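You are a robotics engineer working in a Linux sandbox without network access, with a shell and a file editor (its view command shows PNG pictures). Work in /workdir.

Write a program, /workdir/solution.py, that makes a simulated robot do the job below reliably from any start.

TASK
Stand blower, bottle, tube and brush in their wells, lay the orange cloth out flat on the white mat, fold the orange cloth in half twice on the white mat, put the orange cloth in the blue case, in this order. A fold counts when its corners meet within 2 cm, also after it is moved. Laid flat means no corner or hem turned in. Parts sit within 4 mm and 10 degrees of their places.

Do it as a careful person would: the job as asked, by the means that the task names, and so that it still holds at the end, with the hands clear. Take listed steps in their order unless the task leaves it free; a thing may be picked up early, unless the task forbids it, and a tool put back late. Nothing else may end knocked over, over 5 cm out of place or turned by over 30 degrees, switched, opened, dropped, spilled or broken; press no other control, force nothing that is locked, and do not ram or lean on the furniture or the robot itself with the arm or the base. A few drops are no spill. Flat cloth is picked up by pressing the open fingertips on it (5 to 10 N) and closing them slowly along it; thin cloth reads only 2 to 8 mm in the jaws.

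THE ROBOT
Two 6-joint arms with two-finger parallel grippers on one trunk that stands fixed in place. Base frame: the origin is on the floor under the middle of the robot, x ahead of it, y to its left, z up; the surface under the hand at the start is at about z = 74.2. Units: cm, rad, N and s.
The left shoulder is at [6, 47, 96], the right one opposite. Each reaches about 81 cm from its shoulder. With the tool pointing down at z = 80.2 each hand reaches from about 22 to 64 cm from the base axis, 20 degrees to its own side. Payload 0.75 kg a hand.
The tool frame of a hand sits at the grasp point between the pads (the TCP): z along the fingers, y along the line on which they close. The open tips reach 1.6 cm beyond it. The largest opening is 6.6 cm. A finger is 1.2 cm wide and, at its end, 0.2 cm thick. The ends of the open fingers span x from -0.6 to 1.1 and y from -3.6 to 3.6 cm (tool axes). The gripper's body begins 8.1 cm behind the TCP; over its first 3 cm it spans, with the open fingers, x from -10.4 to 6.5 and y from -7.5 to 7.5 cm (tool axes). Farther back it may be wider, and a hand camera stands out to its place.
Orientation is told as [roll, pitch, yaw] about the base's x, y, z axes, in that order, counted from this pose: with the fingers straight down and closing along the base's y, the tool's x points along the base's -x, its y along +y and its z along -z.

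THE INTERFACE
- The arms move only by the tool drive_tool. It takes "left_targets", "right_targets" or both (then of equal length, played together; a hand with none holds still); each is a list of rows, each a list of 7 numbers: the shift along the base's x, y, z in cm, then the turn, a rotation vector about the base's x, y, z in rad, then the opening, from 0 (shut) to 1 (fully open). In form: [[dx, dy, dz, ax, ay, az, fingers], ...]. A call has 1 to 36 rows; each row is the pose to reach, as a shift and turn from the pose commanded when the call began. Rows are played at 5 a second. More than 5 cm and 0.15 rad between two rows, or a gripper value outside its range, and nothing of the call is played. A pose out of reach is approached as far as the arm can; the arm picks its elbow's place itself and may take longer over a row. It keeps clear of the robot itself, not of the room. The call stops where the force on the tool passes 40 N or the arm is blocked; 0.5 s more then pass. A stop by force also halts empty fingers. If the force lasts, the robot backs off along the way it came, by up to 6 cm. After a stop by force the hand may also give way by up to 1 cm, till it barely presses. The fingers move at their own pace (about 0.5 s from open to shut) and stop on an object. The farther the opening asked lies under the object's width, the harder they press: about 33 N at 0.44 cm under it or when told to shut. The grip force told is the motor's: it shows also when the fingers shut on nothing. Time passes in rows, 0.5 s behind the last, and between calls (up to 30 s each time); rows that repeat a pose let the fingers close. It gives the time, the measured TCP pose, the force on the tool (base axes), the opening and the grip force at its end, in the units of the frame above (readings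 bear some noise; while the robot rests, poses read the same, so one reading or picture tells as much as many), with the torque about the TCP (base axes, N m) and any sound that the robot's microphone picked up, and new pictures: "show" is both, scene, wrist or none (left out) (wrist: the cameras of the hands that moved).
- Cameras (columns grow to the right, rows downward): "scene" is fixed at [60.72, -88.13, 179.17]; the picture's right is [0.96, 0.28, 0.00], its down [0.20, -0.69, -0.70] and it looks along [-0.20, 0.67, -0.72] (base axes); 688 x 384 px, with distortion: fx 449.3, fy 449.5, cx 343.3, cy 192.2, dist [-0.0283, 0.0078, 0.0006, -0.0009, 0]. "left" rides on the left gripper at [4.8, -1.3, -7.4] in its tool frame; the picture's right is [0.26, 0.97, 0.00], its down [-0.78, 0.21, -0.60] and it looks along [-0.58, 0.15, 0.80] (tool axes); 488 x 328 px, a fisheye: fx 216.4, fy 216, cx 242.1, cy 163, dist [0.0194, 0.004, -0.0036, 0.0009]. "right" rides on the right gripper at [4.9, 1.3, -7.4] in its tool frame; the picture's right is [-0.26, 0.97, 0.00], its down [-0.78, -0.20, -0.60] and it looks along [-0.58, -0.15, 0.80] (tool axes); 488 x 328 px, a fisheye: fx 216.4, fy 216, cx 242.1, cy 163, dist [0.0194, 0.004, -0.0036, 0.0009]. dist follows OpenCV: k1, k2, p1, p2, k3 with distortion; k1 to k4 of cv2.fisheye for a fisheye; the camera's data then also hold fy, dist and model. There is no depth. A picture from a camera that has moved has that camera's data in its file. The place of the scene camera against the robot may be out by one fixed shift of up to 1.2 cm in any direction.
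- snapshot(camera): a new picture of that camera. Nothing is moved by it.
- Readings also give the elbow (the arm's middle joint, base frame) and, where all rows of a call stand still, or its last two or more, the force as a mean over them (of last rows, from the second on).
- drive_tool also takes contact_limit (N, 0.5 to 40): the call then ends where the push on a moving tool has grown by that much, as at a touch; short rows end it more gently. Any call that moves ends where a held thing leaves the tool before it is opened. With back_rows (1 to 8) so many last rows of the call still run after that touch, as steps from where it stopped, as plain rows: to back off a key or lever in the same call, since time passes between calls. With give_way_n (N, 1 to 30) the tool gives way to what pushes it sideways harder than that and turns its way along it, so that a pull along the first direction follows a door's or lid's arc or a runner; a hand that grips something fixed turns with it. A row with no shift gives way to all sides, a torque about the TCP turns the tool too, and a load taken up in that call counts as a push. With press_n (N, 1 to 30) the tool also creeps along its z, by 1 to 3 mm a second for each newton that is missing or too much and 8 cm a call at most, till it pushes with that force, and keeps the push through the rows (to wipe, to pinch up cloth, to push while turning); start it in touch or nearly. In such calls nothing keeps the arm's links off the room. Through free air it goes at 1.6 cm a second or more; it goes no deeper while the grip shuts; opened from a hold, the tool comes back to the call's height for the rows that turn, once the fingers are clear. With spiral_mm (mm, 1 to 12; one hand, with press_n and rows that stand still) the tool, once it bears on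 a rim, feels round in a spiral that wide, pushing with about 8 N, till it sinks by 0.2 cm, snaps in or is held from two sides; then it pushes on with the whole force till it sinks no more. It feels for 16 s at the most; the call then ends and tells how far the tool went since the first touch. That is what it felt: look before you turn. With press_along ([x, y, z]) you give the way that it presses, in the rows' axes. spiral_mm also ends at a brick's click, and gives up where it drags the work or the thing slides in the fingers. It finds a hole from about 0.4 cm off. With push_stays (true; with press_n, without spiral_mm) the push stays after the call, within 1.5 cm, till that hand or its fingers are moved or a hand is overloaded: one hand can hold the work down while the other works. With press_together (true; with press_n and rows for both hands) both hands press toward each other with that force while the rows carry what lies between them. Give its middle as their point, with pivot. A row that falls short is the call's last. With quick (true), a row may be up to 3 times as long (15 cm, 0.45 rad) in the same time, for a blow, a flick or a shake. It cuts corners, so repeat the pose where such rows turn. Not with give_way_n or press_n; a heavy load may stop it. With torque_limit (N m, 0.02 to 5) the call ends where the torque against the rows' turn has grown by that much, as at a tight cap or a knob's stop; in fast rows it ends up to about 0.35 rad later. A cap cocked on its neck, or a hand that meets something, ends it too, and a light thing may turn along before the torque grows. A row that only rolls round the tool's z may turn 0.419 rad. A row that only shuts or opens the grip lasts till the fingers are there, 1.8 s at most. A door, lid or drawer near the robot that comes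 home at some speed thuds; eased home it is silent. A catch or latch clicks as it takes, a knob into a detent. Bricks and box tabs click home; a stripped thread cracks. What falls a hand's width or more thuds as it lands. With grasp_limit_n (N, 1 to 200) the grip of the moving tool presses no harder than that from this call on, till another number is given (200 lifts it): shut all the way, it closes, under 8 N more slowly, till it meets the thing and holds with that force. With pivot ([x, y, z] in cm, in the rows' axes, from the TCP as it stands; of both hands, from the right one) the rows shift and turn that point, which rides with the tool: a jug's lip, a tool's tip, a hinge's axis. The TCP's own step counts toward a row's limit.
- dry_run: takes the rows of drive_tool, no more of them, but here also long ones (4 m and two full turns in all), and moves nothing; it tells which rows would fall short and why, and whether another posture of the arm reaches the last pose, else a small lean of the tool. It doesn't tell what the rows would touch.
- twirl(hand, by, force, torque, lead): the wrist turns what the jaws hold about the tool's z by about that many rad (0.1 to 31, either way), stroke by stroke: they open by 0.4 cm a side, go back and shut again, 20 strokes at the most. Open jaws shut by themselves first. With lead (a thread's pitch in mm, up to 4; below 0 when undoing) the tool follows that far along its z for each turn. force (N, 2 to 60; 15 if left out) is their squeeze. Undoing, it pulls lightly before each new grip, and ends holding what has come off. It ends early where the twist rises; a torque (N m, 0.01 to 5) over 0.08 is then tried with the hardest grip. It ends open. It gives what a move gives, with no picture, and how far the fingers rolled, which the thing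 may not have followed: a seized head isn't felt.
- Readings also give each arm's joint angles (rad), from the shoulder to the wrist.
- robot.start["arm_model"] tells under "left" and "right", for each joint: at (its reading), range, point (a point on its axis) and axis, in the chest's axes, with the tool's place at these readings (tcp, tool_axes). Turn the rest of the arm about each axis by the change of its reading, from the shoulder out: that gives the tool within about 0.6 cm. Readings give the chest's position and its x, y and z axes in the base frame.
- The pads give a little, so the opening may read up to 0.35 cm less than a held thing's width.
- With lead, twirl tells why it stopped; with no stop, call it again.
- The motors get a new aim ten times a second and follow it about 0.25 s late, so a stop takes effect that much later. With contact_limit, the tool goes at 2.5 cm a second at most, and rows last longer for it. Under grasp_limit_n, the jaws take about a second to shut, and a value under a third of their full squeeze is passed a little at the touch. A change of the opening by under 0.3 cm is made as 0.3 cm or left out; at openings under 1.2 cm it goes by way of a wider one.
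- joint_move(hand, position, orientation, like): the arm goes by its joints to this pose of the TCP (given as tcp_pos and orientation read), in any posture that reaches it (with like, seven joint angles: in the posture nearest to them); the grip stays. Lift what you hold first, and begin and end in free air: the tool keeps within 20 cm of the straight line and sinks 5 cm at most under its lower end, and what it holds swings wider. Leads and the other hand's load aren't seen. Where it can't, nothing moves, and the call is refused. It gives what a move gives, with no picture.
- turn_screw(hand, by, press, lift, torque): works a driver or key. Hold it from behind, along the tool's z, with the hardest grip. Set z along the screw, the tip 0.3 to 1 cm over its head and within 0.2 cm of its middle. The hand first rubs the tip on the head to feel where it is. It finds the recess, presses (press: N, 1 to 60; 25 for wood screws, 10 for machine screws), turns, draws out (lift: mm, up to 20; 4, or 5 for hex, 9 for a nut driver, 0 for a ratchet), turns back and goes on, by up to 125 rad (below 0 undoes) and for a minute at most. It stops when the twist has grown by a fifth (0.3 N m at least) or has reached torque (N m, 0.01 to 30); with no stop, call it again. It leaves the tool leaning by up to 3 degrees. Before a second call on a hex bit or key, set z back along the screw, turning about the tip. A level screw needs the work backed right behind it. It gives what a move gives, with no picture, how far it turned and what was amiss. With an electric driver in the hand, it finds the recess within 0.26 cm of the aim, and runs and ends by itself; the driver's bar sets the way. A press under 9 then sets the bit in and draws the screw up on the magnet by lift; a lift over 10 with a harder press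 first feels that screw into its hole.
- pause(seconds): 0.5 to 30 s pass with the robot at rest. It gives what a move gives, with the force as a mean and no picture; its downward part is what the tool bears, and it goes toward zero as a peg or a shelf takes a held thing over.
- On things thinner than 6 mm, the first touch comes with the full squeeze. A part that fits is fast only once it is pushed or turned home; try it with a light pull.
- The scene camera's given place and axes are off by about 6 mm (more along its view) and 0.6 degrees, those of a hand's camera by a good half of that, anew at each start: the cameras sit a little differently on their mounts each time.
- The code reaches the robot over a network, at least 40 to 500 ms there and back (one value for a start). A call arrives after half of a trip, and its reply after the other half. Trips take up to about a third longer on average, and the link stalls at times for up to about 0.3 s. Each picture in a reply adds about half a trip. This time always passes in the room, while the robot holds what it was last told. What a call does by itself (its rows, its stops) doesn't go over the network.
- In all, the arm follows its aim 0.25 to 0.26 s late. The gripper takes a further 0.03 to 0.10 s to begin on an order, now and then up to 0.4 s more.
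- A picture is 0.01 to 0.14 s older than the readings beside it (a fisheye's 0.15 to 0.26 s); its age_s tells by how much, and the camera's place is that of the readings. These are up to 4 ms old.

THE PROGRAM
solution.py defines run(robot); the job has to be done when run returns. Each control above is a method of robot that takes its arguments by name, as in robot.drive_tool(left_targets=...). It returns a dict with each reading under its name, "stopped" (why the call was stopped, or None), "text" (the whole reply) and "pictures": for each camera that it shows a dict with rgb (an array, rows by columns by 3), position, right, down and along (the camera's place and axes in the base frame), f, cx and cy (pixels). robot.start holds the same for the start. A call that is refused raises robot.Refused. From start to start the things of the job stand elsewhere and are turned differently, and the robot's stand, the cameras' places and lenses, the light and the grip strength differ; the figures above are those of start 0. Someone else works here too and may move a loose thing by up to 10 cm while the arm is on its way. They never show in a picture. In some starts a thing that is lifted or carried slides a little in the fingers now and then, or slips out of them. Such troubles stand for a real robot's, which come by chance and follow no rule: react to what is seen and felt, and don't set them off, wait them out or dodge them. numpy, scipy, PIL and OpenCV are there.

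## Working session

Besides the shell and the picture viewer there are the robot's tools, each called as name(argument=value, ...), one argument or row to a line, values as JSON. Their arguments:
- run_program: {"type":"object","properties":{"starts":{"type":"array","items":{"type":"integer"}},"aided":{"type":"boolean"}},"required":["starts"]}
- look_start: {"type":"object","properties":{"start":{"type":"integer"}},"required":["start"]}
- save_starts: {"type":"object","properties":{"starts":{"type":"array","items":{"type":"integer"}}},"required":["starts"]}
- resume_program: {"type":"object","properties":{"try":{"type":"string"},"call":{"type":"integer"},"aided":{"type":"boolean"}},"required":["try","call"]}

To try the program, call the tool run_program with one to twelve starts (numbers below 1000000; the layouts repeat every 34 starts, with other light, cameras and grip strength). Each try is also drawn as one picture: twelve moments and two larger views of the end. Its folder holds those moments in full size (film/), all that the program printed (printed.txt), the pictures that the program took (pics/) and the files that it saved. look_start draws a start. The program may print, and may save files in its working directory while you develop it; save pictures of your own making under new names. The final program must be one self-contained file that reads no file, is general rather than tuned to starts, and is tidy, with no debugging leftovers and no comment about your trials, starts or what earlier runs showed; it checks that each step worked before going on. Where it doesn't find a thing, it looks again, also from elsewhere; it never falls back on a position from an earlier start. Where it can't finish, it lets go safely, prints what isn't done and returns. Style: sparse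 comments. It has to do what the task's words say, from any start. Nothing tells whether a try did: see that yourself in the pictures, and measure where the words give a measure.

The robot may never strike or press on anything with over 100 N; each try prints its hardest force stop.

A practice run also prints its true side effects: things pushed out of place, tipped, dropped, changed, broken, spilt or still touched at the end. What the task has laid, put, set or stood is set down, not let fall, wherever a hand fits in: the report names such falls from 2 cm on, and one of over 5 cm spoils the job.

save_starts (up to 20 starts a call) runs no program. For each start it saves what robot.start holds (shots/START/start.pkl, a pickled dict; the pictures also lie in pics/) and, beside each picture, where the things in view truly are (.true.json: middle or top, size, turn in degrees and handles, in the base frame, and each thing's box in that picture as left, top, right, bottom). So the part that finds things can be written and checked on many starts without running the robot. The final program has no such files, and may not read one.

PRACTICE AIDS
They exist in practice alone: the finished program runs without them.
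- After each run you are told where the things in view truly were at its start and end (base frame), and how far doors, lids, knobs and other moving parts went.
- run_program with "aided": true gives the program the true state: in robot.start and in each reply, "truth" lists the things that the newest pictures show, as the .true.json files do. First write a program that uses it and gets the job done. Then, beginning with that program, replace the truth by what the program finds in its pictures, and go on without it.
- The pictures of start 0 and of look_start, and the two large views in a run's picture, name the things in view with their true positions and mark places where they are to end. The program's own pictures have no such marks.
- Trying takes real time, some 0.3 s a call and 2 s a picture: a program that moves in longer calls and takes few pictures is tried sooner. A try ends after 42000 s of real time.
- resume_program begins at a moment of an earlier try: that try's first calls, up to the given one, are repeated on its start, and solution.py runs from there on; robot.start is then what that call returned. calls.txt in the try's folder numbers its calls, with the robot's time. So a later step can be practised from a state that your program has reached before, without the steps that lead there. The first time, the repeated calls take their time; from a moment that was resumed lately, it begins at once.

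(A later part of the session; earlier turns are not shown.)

```bash
cd /workdir && cat src/f_cloth.py
```

```text
# ---------------------------------------------------------------- handling cloth

HAND_BALLS = np.array([(-8, 0, -11, 2.5), (-4, 0, -11, 2.5), (4.5, 0, -9, 2.5), (0, 5, -10.5, 2.5), (0, -5, -10.5, 2.5),
                       (0, 0, -12, 3.5), (0, 0, -18, 4), (0, 0, -4.5, 2.5), (0, 0, -1, 1.5)])


def hands_gap(first, second):
    a, b = (p + HAND_BALLS[:, :3] @ R.T for p, R in (first, second))
    return np.min(norm(a[:, None] - b) - HAND_BALLS[:, 3] - HAND_BALLS[:, 3:])


class Grip:
    """Where the open fingertips come down on the cloth, the bearing on which they close, and how they shift meanwhile."""

    def __init__(self, point, closing, width, drift=np.zeros(3), lean=np.zeros(3), slope=0.0):
        self.point, self.closing, self.width = at_height(point, MAT_Z), closing, width
        self.drift, self.lean, self.slope = drift, lean, slope
        self.pose = None


class ClothHands(ItemHands):
    """Looks at the cloth, pinches it and lets go of it."""

    def __init__(self, robot):
        super().__init__(robot)
        self.cloth_at = self.outline = None
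        self.misses = 0

    def cloth_views(self, centre, height, dip):
        """Pictures from two sides, by both hands where both get there."""
        poses = {arm: self.viewpoint(arm, centre, height, -arm.side * np.pi / 2 - bearing(centre - arm.shoulder), 0.7, dip)
                 for arm in self.arms if abs(centre[1]) < 22}
        if poses and None not in poses.values() and hands_gap(*poses.values()) > 2:
            self.move({arm: [(at_height(arm.pose[0], max(arm.pose[0][2], 86)), arm.pose[1]), pose] for arm, pose in poses.items()},
                      dict.fromkeys(poses, 1.0), step=3.5, rest=2)
            return [self.look(arm) for arm in self.arms]
        arm = min(self.arms, key=lambda arm: norm(centre - arm.shoulder))
        return [view for swing in (0.6, -0.6) if (view := self.look_at(arm, centre, height - 5, swing + dip - 0.37))]

    def see_cloth(self, height=37.0):
        places = [self.cloth_at] + [self.mat.point(x, y) for x, y in ((-8, 35), (0, 0), (12, 35), (-5, -30))]
        for centre in [place for place in places if place is not None]:
            try:
                outline = Outline(self.cloth_views(centre, height, 0.37), centre)
                if norm((outline.centre - centre)[:2]) > 9:
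                    outline = Outline(self.cloth_views(outline.centre, height, 0.37), outline.centre)
                if not outline.whole:
                    outline = Outline(outline.views + self.cloth_views(outline.centre, height, 0.62), outline.centre)
            except Lost:
                continue
            self.cloth_at, self.outline = outline.centre, outline
            note(self, outline)  #D
            return outline
        raise Trouble("the cloth is nowhere to be seen")

    def can_take(self, arm, grip):
        pose = grip.pose = (arm.level_hand if grip.width else arm.hand)(grip.point, grip.closing, grip.lean)
        return (bool(pose) and self.room(pose) > 1 and hand_gap(pose, grip.width, self.obstacles()) > 0.5
                and arm.reaches(pose, (pose[0] + 5 * UP, pose[1])))

    def bear_down(self, rows, press=4, **options):
        """Plays rows of (shift, opening) while the fingertips press on the table."""
        targets = {arm.name + "_targets": [[*map(float, shift), 0.0, 0.0, 0.0, float(grip)] for shift, grip in steps]
                   for arm, steps in rows.items()}
        for arm, steps in rows.items():
            arm.grip = steps[-1][1]
        return self.call("drive_tool", **targets, press_n=press, press_along=[0, 0, -1], **options)["stopped"]

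    def land(self, arms, press=4):
        for _ in range(5):
            before = {arm: arm.tip[2] for arm in arms}
            self.bear_down({arm: [(np.zeros(3), arm.grip)] * 4 for arm in arms}, press)
            if all(before[arm] - arm.tip[2] < 0.04 or arm.force[2] > press + 1.5 for arm in arms):
                break

    def touch_down(self, grips, press):
        """Presses the open fingertips, both bearing alike, on the cloth."""
        tips = {arm: grip.point + abs(grip.slope) * grip.width / 2 * UP for arm, grip in grips.items()}
        axes = {arm: rot(grip.slope * heading(grip.closing - np.pi / 2)) @ grip.pose[1] for arm, grip in grips.items()}

        def above(height):
            return {arm: [(tips[arm] + height * UP - axes[arm] @ TIP, axes[arm])] for arm in grips}

        if len(grips) == 1:
            self.take_turn(*grips)
        self.move(above(10.0), dict.fromkeys(grips, 1.0), step=3)
        if any(self.outline.moved_in(self.look(arm)) for arm in grips):
            raise Lost("the cloth is not where it was")
        for _ in range(3):
            self.move(above(2.5), {arm: grip.width / FULL_OPEN for arm, grip in grips.items()}, step=2)
            self.move(above(0.5), step=1.2)
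            self.land(grips, press)
            miss = {arm: at_height(arm.tip - grip.point, 0.0) for arm, grip in grips.items()}
            log("  down", *[np.r_[miss[a][:2], slope(a), a.tip[2], a.force[2]] for a in grips])  #D
            tilt = {arm: (arm.slope - grip.slope) * (grip.width > 0) for arm, grip in grips.items()}
            if all(abs(tilt[arm]) < 0.014 + 0.15 * abs(grip.slope) and norm(miss[arm]) < (0.4 if grip.width else 1.0) for arm, grip in grips.items()):
                return
            for arm in grips:
                tips[arm] = tips[arm] - 0.8 * miss[arm]
                axes[arm] = rot(0.8 * tilt[arm] * np.cross(UP, axes[arm][:, 1])) @ axes[arm]

    def pinch(self, grips, press=4, squeeze=15, thickness=0.07):
        self.touch_down(grips, press)
        shares = np.r_[np.linspace(0, 1, 7)[1:], 1, 1]
        for _ in range(4):
            gaps = {arm: arm.opening * (arm.opening > 1.2) for arm in grips}
            stopped = self.bear_down({arm: [(s * gaps[arm] / grip.width * grip.drift, (1 - s) * gaps[arm] / FULL_OPEN) for s in shares]
                                      for arm, grip in grips.items()}, press, grasp_limit_n=squeeze)
            log("  closing", stopped, [(a.opening, self.reading[a.name + "_grasp_force"]) for a in grips])  #D
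            if not stopped:
                break
        self.call("pause", seconds=1.0)
        rel(self, "  pinched")  #D
        if any(arm.opening < thickness for arm in grips):
            self.misses += 1
            self.unpinch(grips)
            raise Lost("the cloth did not come between the fingers")

    def unpinch(self, grips):
        """Opens the fingers on the table, so that they draw the pinched place smooth again."""
        self.land(grips, 3)
        shares = np.r_[np.linspace(0, 1, 7)[1:], 1]
        rows = {}
        for arm, grip in grips.items():
            back = -rot(UP * (arm.closing - grip.closing)) @ grip.drift
            rows[arm] = [(s * back, s * grip.width / FULL_OPEN) for s in shares]
        self.bear_down(rows, 3, grasp_limit_n=200)
        self.move({arm: [(arm.pose[0] + 6 * UP, arm.pose[1])] for arm in grips}, step=1.5)

    def release(self, sweeps, leans=None):
        """Opens a little and smooths the pinched place down along each hand's sweep."""
        self.fingers(dict.fromkeys(sweeps, 0.3), grasp_limit_n=200)
        self.trace({arm: [(arm.tip + sweep + rise * UP, arm.closing) for rise in (0, 7)] for arm, sweep in sweeps.items()},
                   step=1.0, leans=leans)

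    def draw(self, routes, **options):
        """Moves hands that hold cloth."""
        stopped = self.trace(routes, **options)
        if stopped or any(arm.opening < 0.04 for arm in routes):
            log("  draw", stopped, [a.opening for a in routes])  #D
            raise Lost("the cloth has slipped")

    def drop_safely(self):
        """Lays down on the mat whatever cloth is still in a hand."""
        holding = [arm for arm in self.arms if arm.grip == 0 and arm.opening > 0.04]
        empty = [arm for arm in self.arms if arm not in holding]
        if empty:
            self.park(*empty)
            self.fingers(dict.fromkeys(empty, 1.0), grasp_limit_n=200)
        if holding:
            middle = np.mean([arm.tip for arm in holding], 0)
            place = self.mat.point(-8, 2 * sum(arm.side for arm in holding), 1.5)
            stations = at_height(middle, max(middle[2], MAT_Z + 14)), at_height(place, max(middle[2], MAT_Z + 14)), place
            self.trace({arm: [(arm.tip + station - middle, arm.closing) for station in stations] for arm in holding})
            self.release(dict.fromkeys(holding, np.zeros(3)))
            self.cloth_at = self.mat.point(-4, 0)


# ---------------------------------------------------------------- spreading the cloth

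class Spreader(ClothHands):
    """Hangs the cloth by its likeliest corners and lays it down, again and again, till it lies flat."""

    def corner_grips(self, arm, outline, vertex, toward):
        """Ways to pinch a vertex. Cloth rises in a fold when the fingers close along a hem; on the bias it only shrinks."""
        width = 3.6 + 0.7 * (self.misses % 3)
        grips = []
        for way in sorted(vertex.ways, key=lambda way: -way @ toward, reverse=self.misses % 2 == 1):
            inward = np.cross(UP, way) * np.sign(cross(vertex.outward, way))
            point = vertex.point + (width / 2 + 0.7 + 1.3 / np.tan(np.clip(vertex.angle, 0.7, 1.8))) * way + 1.3 * inward
            grips += [Grip(point, bearing(way) + flip, width, width / 2 * way) for flip in (0, np.pi)]
        for skew in np.arange(1, 13) * np.pi / 6 + np.pi / 3:
            grips.append(Grip(vertex.point - 3.4 * vertex.outward, bearing(vertex.outward) + skew, 5.2))
        for rank, grip in enumerate(grips):
            grip.rank = min(rank // 2, 3)
            if outline.depth(grip.point)[0] > 0.6 and self.case.gap(grip.point) > 4 and self.can_take(arm, grip):
                yield grip

    @staticmethod
    def twist(arm, point, closing):
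        return wrap(closing - np.pi / 2 - bearing(point - arm.shoulder))

    def turns_freely(self, arm, grip, stations):
        """Whether the wrist can follow to these (point, turn)."""
        start = self.twist(arm, grip.point, grip.closing) + bearing(grip.point - arm.shoulder)
        return all(abs(start + turn - bearing(point - arm.shoulder)) < 2.65 for point, turn in [(grip.point, 0)] + stations)

    def drape(self, outline, vertex):
        """The left hand hangs the cloth by one corner and draws it out across the mat; gives whether it could."""
        arm = self.left
        end = next((p for y in np.arange(-11, 10) if norm(((p := self.mat.point(-6, y)) - arm.shoulder)[:2]) < 66), self.mat.point(-6, 10))
        start = self.mat.point(-6, min(self.mat.local(end)[1] + 55, 47))
        turn = wrap(self.mat.yaw - np.pi / 2 - bearing(vertex.outward))
        for grip, turn in itertools.product(self.corner_grips(arm, outline, vertex, -vertex.outward), (turn, turn - 2 * np.pi * np.sign(turn))):
            early = turn - np.clip(turn, -1, 1)
            if self.turns_freely(arm, grip, [(start, early), (end, turn)]):
                break
        else:
            return False
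        log("drape", outline.vertices.index(vertex), grip.rank, self.mat.local(grip.point), grip.closing, turn)  #D
        self.pinch({arm: grip})
        early, late, way = grip.closing + early, grip.closing + turn, unit(end - start)
        self.draw({arm: [(grip.point + 12 * UP, grip.closing), (start + 42 * UP, early)]}, step=2.5)
        self.cloth_at = end - 17 * way
        self.draw({arm: [(start + 4 * way + 36 * UP, early), (start + 22 * way + 25 * UP, late),
                         (end - 7 * way + 4 * UP, late), (end + 0.6 * UP, late)]})
        self.unpinch({arm: grip})
        return True

    def lay_plan(self, outline, a, b):
        """How the left hand takes vertex a and the right hand b: grips, their turns and the way to draw; or None."""
        line = b.point - a.point
        turn = wrap(self.mat.yaw - np.pi / 2 - bearing(line))
        if abs(turn) > 1.9:
            return None
        way = -np.sign(cross(line, outline.centre - a.point))
        options = []
        for arm, vertex in zip(self.arms, (a, b)):
            own = turn + np.clip(wrap(self.mat.yaw + np.arctan2(arm.side, way) - bearing(vertex.outward) - turn), -1.2, 1.2)
            stations = [(self.mat.point(x, 11 * arm.side), own) for x in (-20, 15)]
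            options.append([(grip, own) for grip in self.corner_grips(arm, outline, vertex, arm.side * line)
                            if self.turns_freely(arm, grip, stations)][:4])
        for (left, left_turn), (right, right_turn) in sorted(itertools.product(*options), key=lambda pair: pair[0][0].rank + pair[1][0].rank):
            if hands_gap(left.pose, right.pose) > 1.5:
                return {self.left: left, self.right: right}, {self.left: left_turn, self.right: right_turn}, way
        return None

    def lay(self, grips, turns, way, taut):
        """Hangs the cloth between both hands and lays it down while drawing it away from the robot (way 1) or towards it (-1)."""
        self.pinch(grips)
        self.cloth_at = middle = self.mat.centre
        first, line = (self.left.tip + self.right.tip) / 2, self.left.tip - self.right.tip
        half, skew = norm(line) / 2, wrap(bearing(line) - np.pi / 2 - self.mat.yaw)
        # where each hand is from the held hem once the cloth hangs
        insets = {arm: 1.3 + (grip.width - 0.6) * np.cos(grip.closing + turns[arm] - self.mat.yaw) ** 2 for arm, grip in grips.items()}

        def hold(x, z, share=1.0):
            centre = at_height(first + share * (middle + x * self.mat.R[:, 0] - first), MAT_Z + z)
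            across = heading(self.mat.yaw + np.pi / 2 + (1 - share) * skew)
            return {arm: (centre + arm.side * half * across - share * way * insets[arm] * self.mat.R[:, 0], grip.closing + share * turns[arm])
                    for arm, grip in grips.items()}

        def along(*places, **options):
            self.draw({arm: [place[arm] for place in places] for arm in self.arms}, **options)

        half -= 0.5
        along(hold(0, 8, 0), hold(0, 20, 0.3), hold(0, 28, 0.65), hold(0, 33))
        while half < 17 and not taut:
            half += 0.6
            along(hold(0, 33), step=0.5)
            reached = (self.left.tip - self.right.tip) @ self.mat.R[:, 1] / 2
            pull = (self.right.force - self.left.force) @ self.mat.R[:, 1] / 2
            log("   pull", half, reached, pull)  #D
            if pull > 9 or (pull > 3 and reached < half - 0.25):
                half = reached - 0.5
                break
        log("  hang", ct(self))  #D
        ahead = middle[0]
        near, far = max(STAND_X + 4.5 - ahead, -28), min(66.5 - ahead, FAR_WALL - 9)
        start, end = (near, np.clip(near + 37, 11, 16.5)) if way > 0 else (far, max(-16.5, far - 39))
        along(hold(start, 31))
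        along(*[hold(start + share * (end - start), z) for share, z in ((0.12, 27.5), (0.3, 23), (0.5, 17), (0.9, 4), (1, 0.6))])
        self.release({arm: 4.5 * arm.side * self.mat.R[:, 1] for arm in self.arms})

    def haul(self, outline):
        """Lifts the cloth by any place that a hand can take and brings it to the mat."""
        inside = outline.grid.xy[::14, ::14][outline.mask[::14, ::14]]
        places = sorted(at_height(inside, MAT_Z), key=lambda place: norm(place - outline.centre))
        for place, arm, swing in itertools.product(places, self.arms, (0, 0.7, -0.7, 1.4, -1.4)):
            grip = Grip(place, bearing(place - arm.shoulder) + np.pi / 2 + swing, 5.0)
            if outline.depth(place)[0] > 2 and self.can_take(arm, grip) and hand_gap(grip.pose, grip.width, self.case.spheres()) > 0.5:
                log("haul", arm.name, place)  #D
                self.pinch({arm: grip}, press=7)
                self.draw({arm: [(place + 32 * UP, grip.closing)]})
                return self.drop_safely()
        raise Trouble("the cloth is out of reach")

    def smooth(self, outline):
        """Both hands stroke outwards along the near and the far hem, which takes the creases out of the corners."""
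        near_right, far_right, far_left, near_left = corners = outline.quad()
        for ends in ((far_left, far_right), (near_left, near_right)):
            across, inward = unit(ends[0] - ends[1]), unit(corners.mean(0) - np.mean(ends, 0))
            for inset in (1.6, 2.6, 3.6):
                grips, stops = ({arm: Grip(end + inset * inward - back * arm.side * across, bearing(across), 0.0)
                                 for arm, end in zip(self.arms, ends)} for back in (5.0, -0.5))
                if all(self.can_take(arm, grips[arm]) and self.can_take(arm, stops[arm]) for arm in self.arms):
                    self.touch_down(grips, 2)
                    self.bear_down({arm: [(share * (stops[arm].point - grips[arm].point), arm.grip) for share in np.linspace(0.1, 1, 10)]
                                    for arm in self.arms}, 2)
                    log("  stroked", inset, [(a.tip - stops[a].point, a.force) for a in self.arms], ct(self))  #D
                    self.move({arm: [(arm.pose[0] + 6 * UP, arm.pose[1])] for arm in self.arms}, step=1.5)
                    break

    def pair_score(self, outline, a, b):
        """How likely two vertices are the ends of one hem, and whether that hem is seen to lie straight."""
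        line = b.point - a.point
        apart = norm(line)
        in_line = min(max(way @ line for way in a.ways), -min(way @ line for way in b.ways)) > 0.96 * apart
        hem = in_line and abs(apart - SIDE) < 2
        beyond = np.mean(cross(line, outline.grid.xy[outline.mask] - a.point[:2]) > 0)
        score = (a.score + 0.15) * (b.score + 0.15) * np.exp(-abs(apart - SIDE) / 15 - min(beyond, 1 - beyond) / 0.25)
        return score * (3 if hem else 1) * (0.25 if apart > SIDE + 2 and outline.area > 380 else 1) * (1 if beyond > 0.5 else 2), hem

    def spread_once(self, outline):
        couples = [(a, b) for a, b in itertools.permutations(outline.vertices, 2) if norm(a.point - b.point) > 15 and outline.area > 260]
        for (score, hem), a, b in sorted([(self.pair_score(outline, a, b), a, b) for a, b in couples], key=lambda option: -option[0][0]):
            plan = self.lay_plan(outline, a, b)
            if plan:
                log("lay", outline.vertices.index(a), outline.vertices.index(b), score, hem, [g.rank for g in plan[0].values()], np.array([*plan[1].values()]), plan[2])  #D
                return self.lay(*plan, hem)
        if self.case.gap(outline.centre) > 0:
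            for vertex in sorted(outline.vertices, key=lambda v: -(v.score + 0.2) * norm(v.point - outline.centre) ** 2):
                if self.drape(outline, vertex):
                    return None
        return self.haul(outline)
```

```bash
cd /workdir && cat src/g_fold.py src/h_job.py src/z_run.py src/e_outline.py
```

```text
# ---------------------------------------------------------------- folding the cloth and putting it away

class Folder(Spreader):
    """A fold is made by hanging the cloth from its middle line and laying it down, which lines the halves up by itself."""

    def hem_line(self):
        """Where along the mat's x the hems of the halved cloth are to lie, within easy reach of the right hand."""
        return max(-17.4, self.mat.local([29.8, 0.0])[0])

    def first_fold(self, outline):
        near_right, far_right, far_left, near_left = outline.quad()
        middles = (near_left + far_left) / 2, (near_right + far_right) / 2
        across, way = unit(middles[0] - middles[1]), self.mat.R[:, 0]
        grips = {arm: Grip(middle - 2 * arm.side * across, bearing(across) - arm.side * np.pi / 2, 4.0) for arm, middle in zip(self.arms, middles)}
        if not all(self.can_take(arm, grip) for arm, grip in grips.items()):
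            raise OutOfReach("the cloth's sides are out of reach")
        self.pinch(grips)
        first, end = (self.left.tip + self.right.tip) / 2, self.mat.point(self.hem_line() + 12.6, -3.5)
        offsets = {arm: 0.98 * at_height(arm.tip - first, 0.0) for arm in grips}
        turn = wrap(bearing(self.mat.R[:, 1]) - bearing(across))

        def along(*places, **options):
            self.draw({arm: [(at_height(point, MAT_Z + z) + rot(UP * share * turn) @ offsets[arm], grip.closing + share * turn)
                             for point, z, share in places] for arm, grip in grips.items()}, step=1.5, **options)

        self.cloth_at = end - 5 * way
        along((first, 17, 0), (end - 20 * way, 17, 1), rest=4)
        rel(self, "  hang")  #D
        along(*[(end - back * way, z, 1) for back, z in ((18.4, 14), (14, 11), (4, 4), (0, 1.1))])
        rel(self, "  down")  #D
        self.release(dict.fromkeys(grips, 4 * way))

    def second_fold(self, outline):
        """A wide pinch gathers both layers; made near the hems, it lets the corners hang straight down."""
        arm, back = self.right, self.mat.R[:, 1]
        near_right, far_right, far_left, near_left = outline.quad()
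        along = unit(near_left - near_right)
        grip = Grip((near_left + near_right) / 2 + (3.5 + 0.5 * (self.misses % 3)) * np.cross(along, UP), bearing(along), 6.5)
        if not self.can_take(arm, grip):
            raise OutOfReach("the cloth's middle is out of reach")
        self.pinch({arm: grip}, press=9, squeeze=200, thickness=0.27)
        snap(self, "pinch", arm)  #D
        # held off its middle, the cloth trails askew, so it is drawn at a slant
        end, slant = self.mat.point(self.hem_line() + 4.2, -15), rot(-0.28 * UP) @ back
        self.cloth_at = end + 4 * (back + self.mat.R[:, 0])

        def stations(*places):
            return [(end + way * slant + z * UP, bearing(back)) for way, z in places]

        self.draw({arm: [(grip.point + 9 * UP, grip.closing), (grip.point + 17 * UP, grip.closing)] + stations((21, 20))}, step=1.5, rest=4)
        rel(self, "  hang"); snap(self, "hang", arm)  #D
        self.draw({arm: stations((20, 18), (16, 12), (11, 8.5), (4, 4.5))}, step=1.5)
        rel(self, "  low")  #D
        self.draw({arm: stations((0, 2))}, step=1.5, leans={arm: 0.5 * back})
        rel(self, "  down")  #D
        self.release({arm: 2.5 * UP - 3 * back}, {arm: 0.5 * back})

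    def in_case(self, outline):
        return np.abs(self.case.local(outline.points)[:, :2]).max() < Case.HALF

    def stow(self, outline):
        """The inner finger holds the layers down while the outer one rolls the fold up; the cloth is then drawn in over the wall."""
        arm, back = self.right, self.case.R[:, 1]
        near_right, far_right, far_left, near_left = outline.quad()
        inward = unit(near_left + far_left - near_right - far_right)
        grip = Grip((near_right + far_right) / 2 + 1.6 * inward, bearing(inward), 5.8, 2.9 * inward, slope=0.03)
        if not self.can_take(arm, grip):
            raise OutOfReach("the folded cloth is out of reach")
        self.pinch({arm: grip}, press=5, squeeze=200, thickness=0.25)
        rel(self, "  pinch"); snap(self, "stow", arm)  #D

        def past_wall(*places):
            return {arm: [(self.case.point(0, Case.HALF - way, Case.FLOOR + z), bearing(back)) for way, z in places]}

        self.draw({arm: [(arm.tip + inward + 7.5 * UP, grip.closing)]}, step=1.2)
        rough = Case.guess(self.scene(), self.mat)
        log("  case off", rough and rough.place - self.case.place)  #D
        if rough and norm(rough.centre - self.case.centre) > 2:
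            self.place_case(rough)
        self.cloth_at = self.case.point(0, 0, Case.FLOOR)
        self.draw(past_wall((0, 8.5), (5, 8), (11, 5.5)), step=1.2)
        rel(self, "  over")  #D
        self.draw(past_wall((15, 2)), step=1.2, leans={arm: 0.5 * back})
        self.release({arm: 2.5 * (UP - back)}, {arm: 0.5 * back})


# ---------------------------------------------------------------- the job

ROUNDS = 45


class Job(Folder):
    def __init__(self, robot):
        super().__init__(robot)
        self.cloth_state = "not laid flat, folded or in the case"

    def pack_items(self):
        self.locate_case()
        for item in self.items:
            self.pack(item)
            log("PACKED", item.name, self.reading["t"])  #D
        self.heap = self.heap[:0]

    def next_step(self, outline, folds, last):
        """What to do with the cloth as it is seen now, and with how many sound folds that leaves it."""
        if folds and outline.is_folded(folds):
            return (self.second_fold, 2) if folds == 1 else (self.stow, 2)
        square = outline.area > 740 and outline.sides().min() > 26 and abs(wrap(outline.yaw() - self.mat.yaw)) < 0.4
        if square and np.abs(self.mat.local(outline.points)).max() < MAT_HALF + 0.3:
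            if last != self.smooth:
                return self.smooth, 0
            if outline.is_folded(0):
                return self.first_fold, 1
        return self.spread_once, 0

    def pack_cloth(self):
        """Where a step has gone wrong it is tried again, or the cloth is spread anew."""
        folds, last, stuck = 0, None, False
        for _ in range(ROUNDS):
            if folds == 2:
                self.park(self.left)
                self.locate_case()
            outline = self.see_cloth(37 - 5 * folds)
            log("   shape", folds, outline.sides(), *outline.dents(), "CALL", self.ncalls); rel(self, "   true")  #D
            if folds == 2 and self.in_case(outline) and outline.is_folded(2):
                self.cloth_state = None
                return
            step, after = (self.spread_once, 0) if stuck else self.next_step(outline, folds, last)
            log("STEP", step.__name__)  #D
            folds, stuck = min(folds, after), False
            self.cloth_state = ("not laid flat, folded or in the case", "not folded twice or in the case", "not in the case")[folds]
            try:
                step(outline)
                folds, last = after, step
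            except (Lost, OutOfReach) as trouble:
                log("LOST", repr(trouble), traceback.format_exc()[-300:] if isinstance(trouble, OutOfReach) else "")  #D
                stuck = isinstance(trouble, OutOfReach)
                self.drop_safely()
        raise Trouble("the cloth does not come right")

    def let_go_of_all(self):
        if self.held:
            self.rid_hand()
        self.drop_safely()
        self.park(*self.arms)

    def undone(self):
        missing = [f"the {item.name} is not in its well" for item in self.items if item not in self.packed]
        return missing + [f"the cloth is {self.cloth_state}"] * bool(self.cloth_state)


def run(robot):
    job = Job(robot)
    try:
        job.calibrate()
        job.pack_items()
        job.pack_cloth()
        job.park(*job.arms)
    except Trouble as trouble:
        print(f"Stopped: {trouble}. Not done: {'; '.join(job.undone()) or 'nothing'}.")
        try:
            job.let_go_of_all()
        except Trouble as further:
            print(f"The hands could not be cleared: {further}.")


# ---------------------------------------------------------------- seeing cloth

SIDE = 29.8
# after no, one and two folds: least and most area, shortest and longest sides, deepest dent
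SHAPES = ((815, 920, (28.0, 31.5), 1.0),
          (390, 470, ([13.2, 28, 13.2, 28], [15.9, 31, 15.9, 31]), 1.3),
          (180, 245, (12.8, 16.1), 1.5))


def warmth(rgb):
    return (rgb[..., 0] - rgb[..., 1]) / (rgb.sum(-1) + 20)


class Vertex:
    """A place where the outline turns sharply; it may be a corner of the cloth or only the end of a fold."""

    def __init__(self, outline, index):
        self.index = index
        self.point = outline.at(index)
        self.ways, self.runs, lines, bends = [], [], [], []
        for sense in (1, -1):
            points = outline.at(index + sense * np.arange(3, 14))
            way = np.linalg.svd(points - points.mean(0))[2][0]
            way *= np.sign(way @ (points[-1] - points[0]))
            self.ways.append(way)
            lines.append(points.mean(0))
            bends.append(np.abs(cross(way, points - points.mean(0))).max())
            self.runs.append(outline.straight_run(index, sense))
        self.angle = np.arccos(np.clip(self.ways[0] @ self.ways[1], -1, 1))
        self.outward = -unit(self.ways[0] + self.ways[1])
        tip = lines[0] + self.ways[0] * cross(lines[1] - lines[0], self.ways[1]) / (cross(*self.ways) + 1e-6)
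        self.blunt, self.bend = norm(tip - self.point), max(bends)
        self.score = np.exp(-((self.angle - np.pi / 2) / 0.3) ** 2 - (self.blunt / 0.8) ** 2 - (self.bend / 0.25) ** 2)


class Outline:
    """The outline of the cloth on the table, counterclockwise, as some pictures agree on it."""

    STEP = 0.25

    def __init__(self, views, centre):
        self.views = views
        self.grid = Grid(centre, 42, 0.14)
        cloth, bare = np.any([self.cover(view) for view in views], 0)
        mask = cv2.morphologyEx((cloth & ~bare).astype(np.uint8), cv2.MORPH_CLOSE, np.ones((3, 3)))
        contours = cv2.findContours(mask, cv2.RETR_EXTERNAL, cv2.CHAIN_APPROX_NONE)[0]
        self.area = max(map(cv2.contourArea, contours), default=0) * self.grid.step**2
        if self.area < 50:
            raise Lost("the cloth is not in sight")
        contour = max(contours, key=cv2.contourArea)
        self.mask = cv2.drawContours(np.zeros_like(mask), [contour], -1, 1, -1) > 0
        self.centre = at_height(self.grid.xy[self.mask].mean(0), MAT_Z)
        self.whole = np.sum(ndimage.binary_dilation(self.mask, iterations=2) & ~cloth & ~bare) < 25
        points = ndimage.gaussian_filter1d(self.grid.origin + self.grid.step * contour[:, 0, ::-1], 1.2, axis=0, mode="wrap")
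        if cross(points, np.roll(points, -1, 0)).sum() < 0:
            points = points[::-1]
        length = np.r_[0, np.cumsum(norm(np.diff(points, axis=0)))]
        self.points = at_height(np.c_[[np.interp(np.arange(0, length[-1], self.STEP), length, c) for c in points.T]].T, MAT_Z)
        ahead, behind = (unit(np.roll(self.points, shift, 0) - self.points) for shift in (-7, 7))
        sharpness = np.where(cross(ahead, behind) > 0, (ahead * behind).sum(1), -1)
        peaks = (sharpness > -0.8) & (sharpness == ndimage.maximum_filter1d(sharpness, 13, mode="wrap"))
        self.vertices = [Vertex(self, index) for index in np.flatnonzero(peaks)]

    def cover(self, view):
        """Where the picture shows cloth, and where it shows that there is none."""
        rgb = self.grid.draw(view, view.colours(), MAT_Z + 0.1)
        warm = warmth(rgb) > 0.085
        return warm, ~warm & ((rgb.max(-1) > 85) | (greenness(rgb) > 0.06))

    def moved_in(self, view):
        return np.sum(ndimage.binary_erosion(self.mask, iterations=9) & self.cover(view)[1]) * self.grid.step**2 > 14

    def at(self, index):
        return self.points[index % len(self.points)]

    def straight_run(self, index, sense):
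        """For how many steps from this point on the outline stays about straight."""
        points = self.at(index + sense * np.arange(int(SIDE / self.STEP) + 4))
        for count in range(8, len(points), 2):
            chord = points[count] - points[0]
            if np.abs(cross(unit(chord), points[:count] - points[0])).max() > 0.3 + 0.03 * norm(chord):
                break
        return count - 2

    def depth(self, points):
        """How far points lie inside the outline."""
        contour = self.points[:, :2].astype(np.float32)
        return np.array([cv2.pointPolygonTest(contour, (float(x), float(y)), True) for x, y, _ in np.atleast_2d(points)])

    def quad(self):
        """Where straight lines fitted to the four sides meet, counterclockwise from the near right."""
        corners = at_height(cv2.boxPoints(cv2.minAreaRect(self.points[:, :2].astype(np.float32))), MAT_Z)
        middle = corners.mean(0)
        corners = np.array(sorted(corners, key=lambda corner: bearing(corner - middle)))
        for _ in range(2):
            lines = []
            for a, b in zip(corners, np.roll(corners, -1, 0)):
                share, inside = (self.points - a) @ (b - a) / norm(b - a) ** 2, cross(unit(b - a), self.points - a)
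                near = self.points[(np.abs(share - 0.5) < 0.42) & (inside < 4)]
                if len(near) < 8:
                    return corners
                fit = cv2.fitLine(near[:, :2].astype(np.float32), cv2.DIST_L1, 0, 0.01, 0.01).ravel()
                lines.append((at_height(fit[2:], MAT_Z), at_height(fit[:2], 0.0)))
            corners = np.array([p + u * cross(q - p, v) / (cross(u, v) + 1e-6) for (p, u), (q, v) in zip(lines[-1:] + lines, lines)])
        return corners

    def sides(self):
        """The lengths of the right, far, left and near side."""
        return norm(np.roll(self.quad(), -1, 0) - self.quad())

    def yaw(self):
        near_right, far_right, far_left, near_left = self.quad()
        return bearing(far_right + far_left - near_right - near_left)

    def dents(self):
        """How far the outline falls short of its four corners, and of its sides at the most."""
        corners = self.quad()
        along = np.vstack([np.linspace(a, b, 21)[2:-2] for a, b in zip(corners, np.roll(corners, -1, 0))])
        return -self.depth(corners), -self.depth(along).min()

    def is_folded(self, times):
        """Whether this is the outline of the whole cloth, a half or a quarter of it, with nothing turned in or standing out."""
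        least, most, (short, long), dent = SHAPES[times]
        sides, (corners, along) = self.sides(), self.dents()
        return (self.whole and least < self.area < most and corners.max() < dent and along < dent + 0.3
                and np.all(sides > short) and np.all(sides < long))
```

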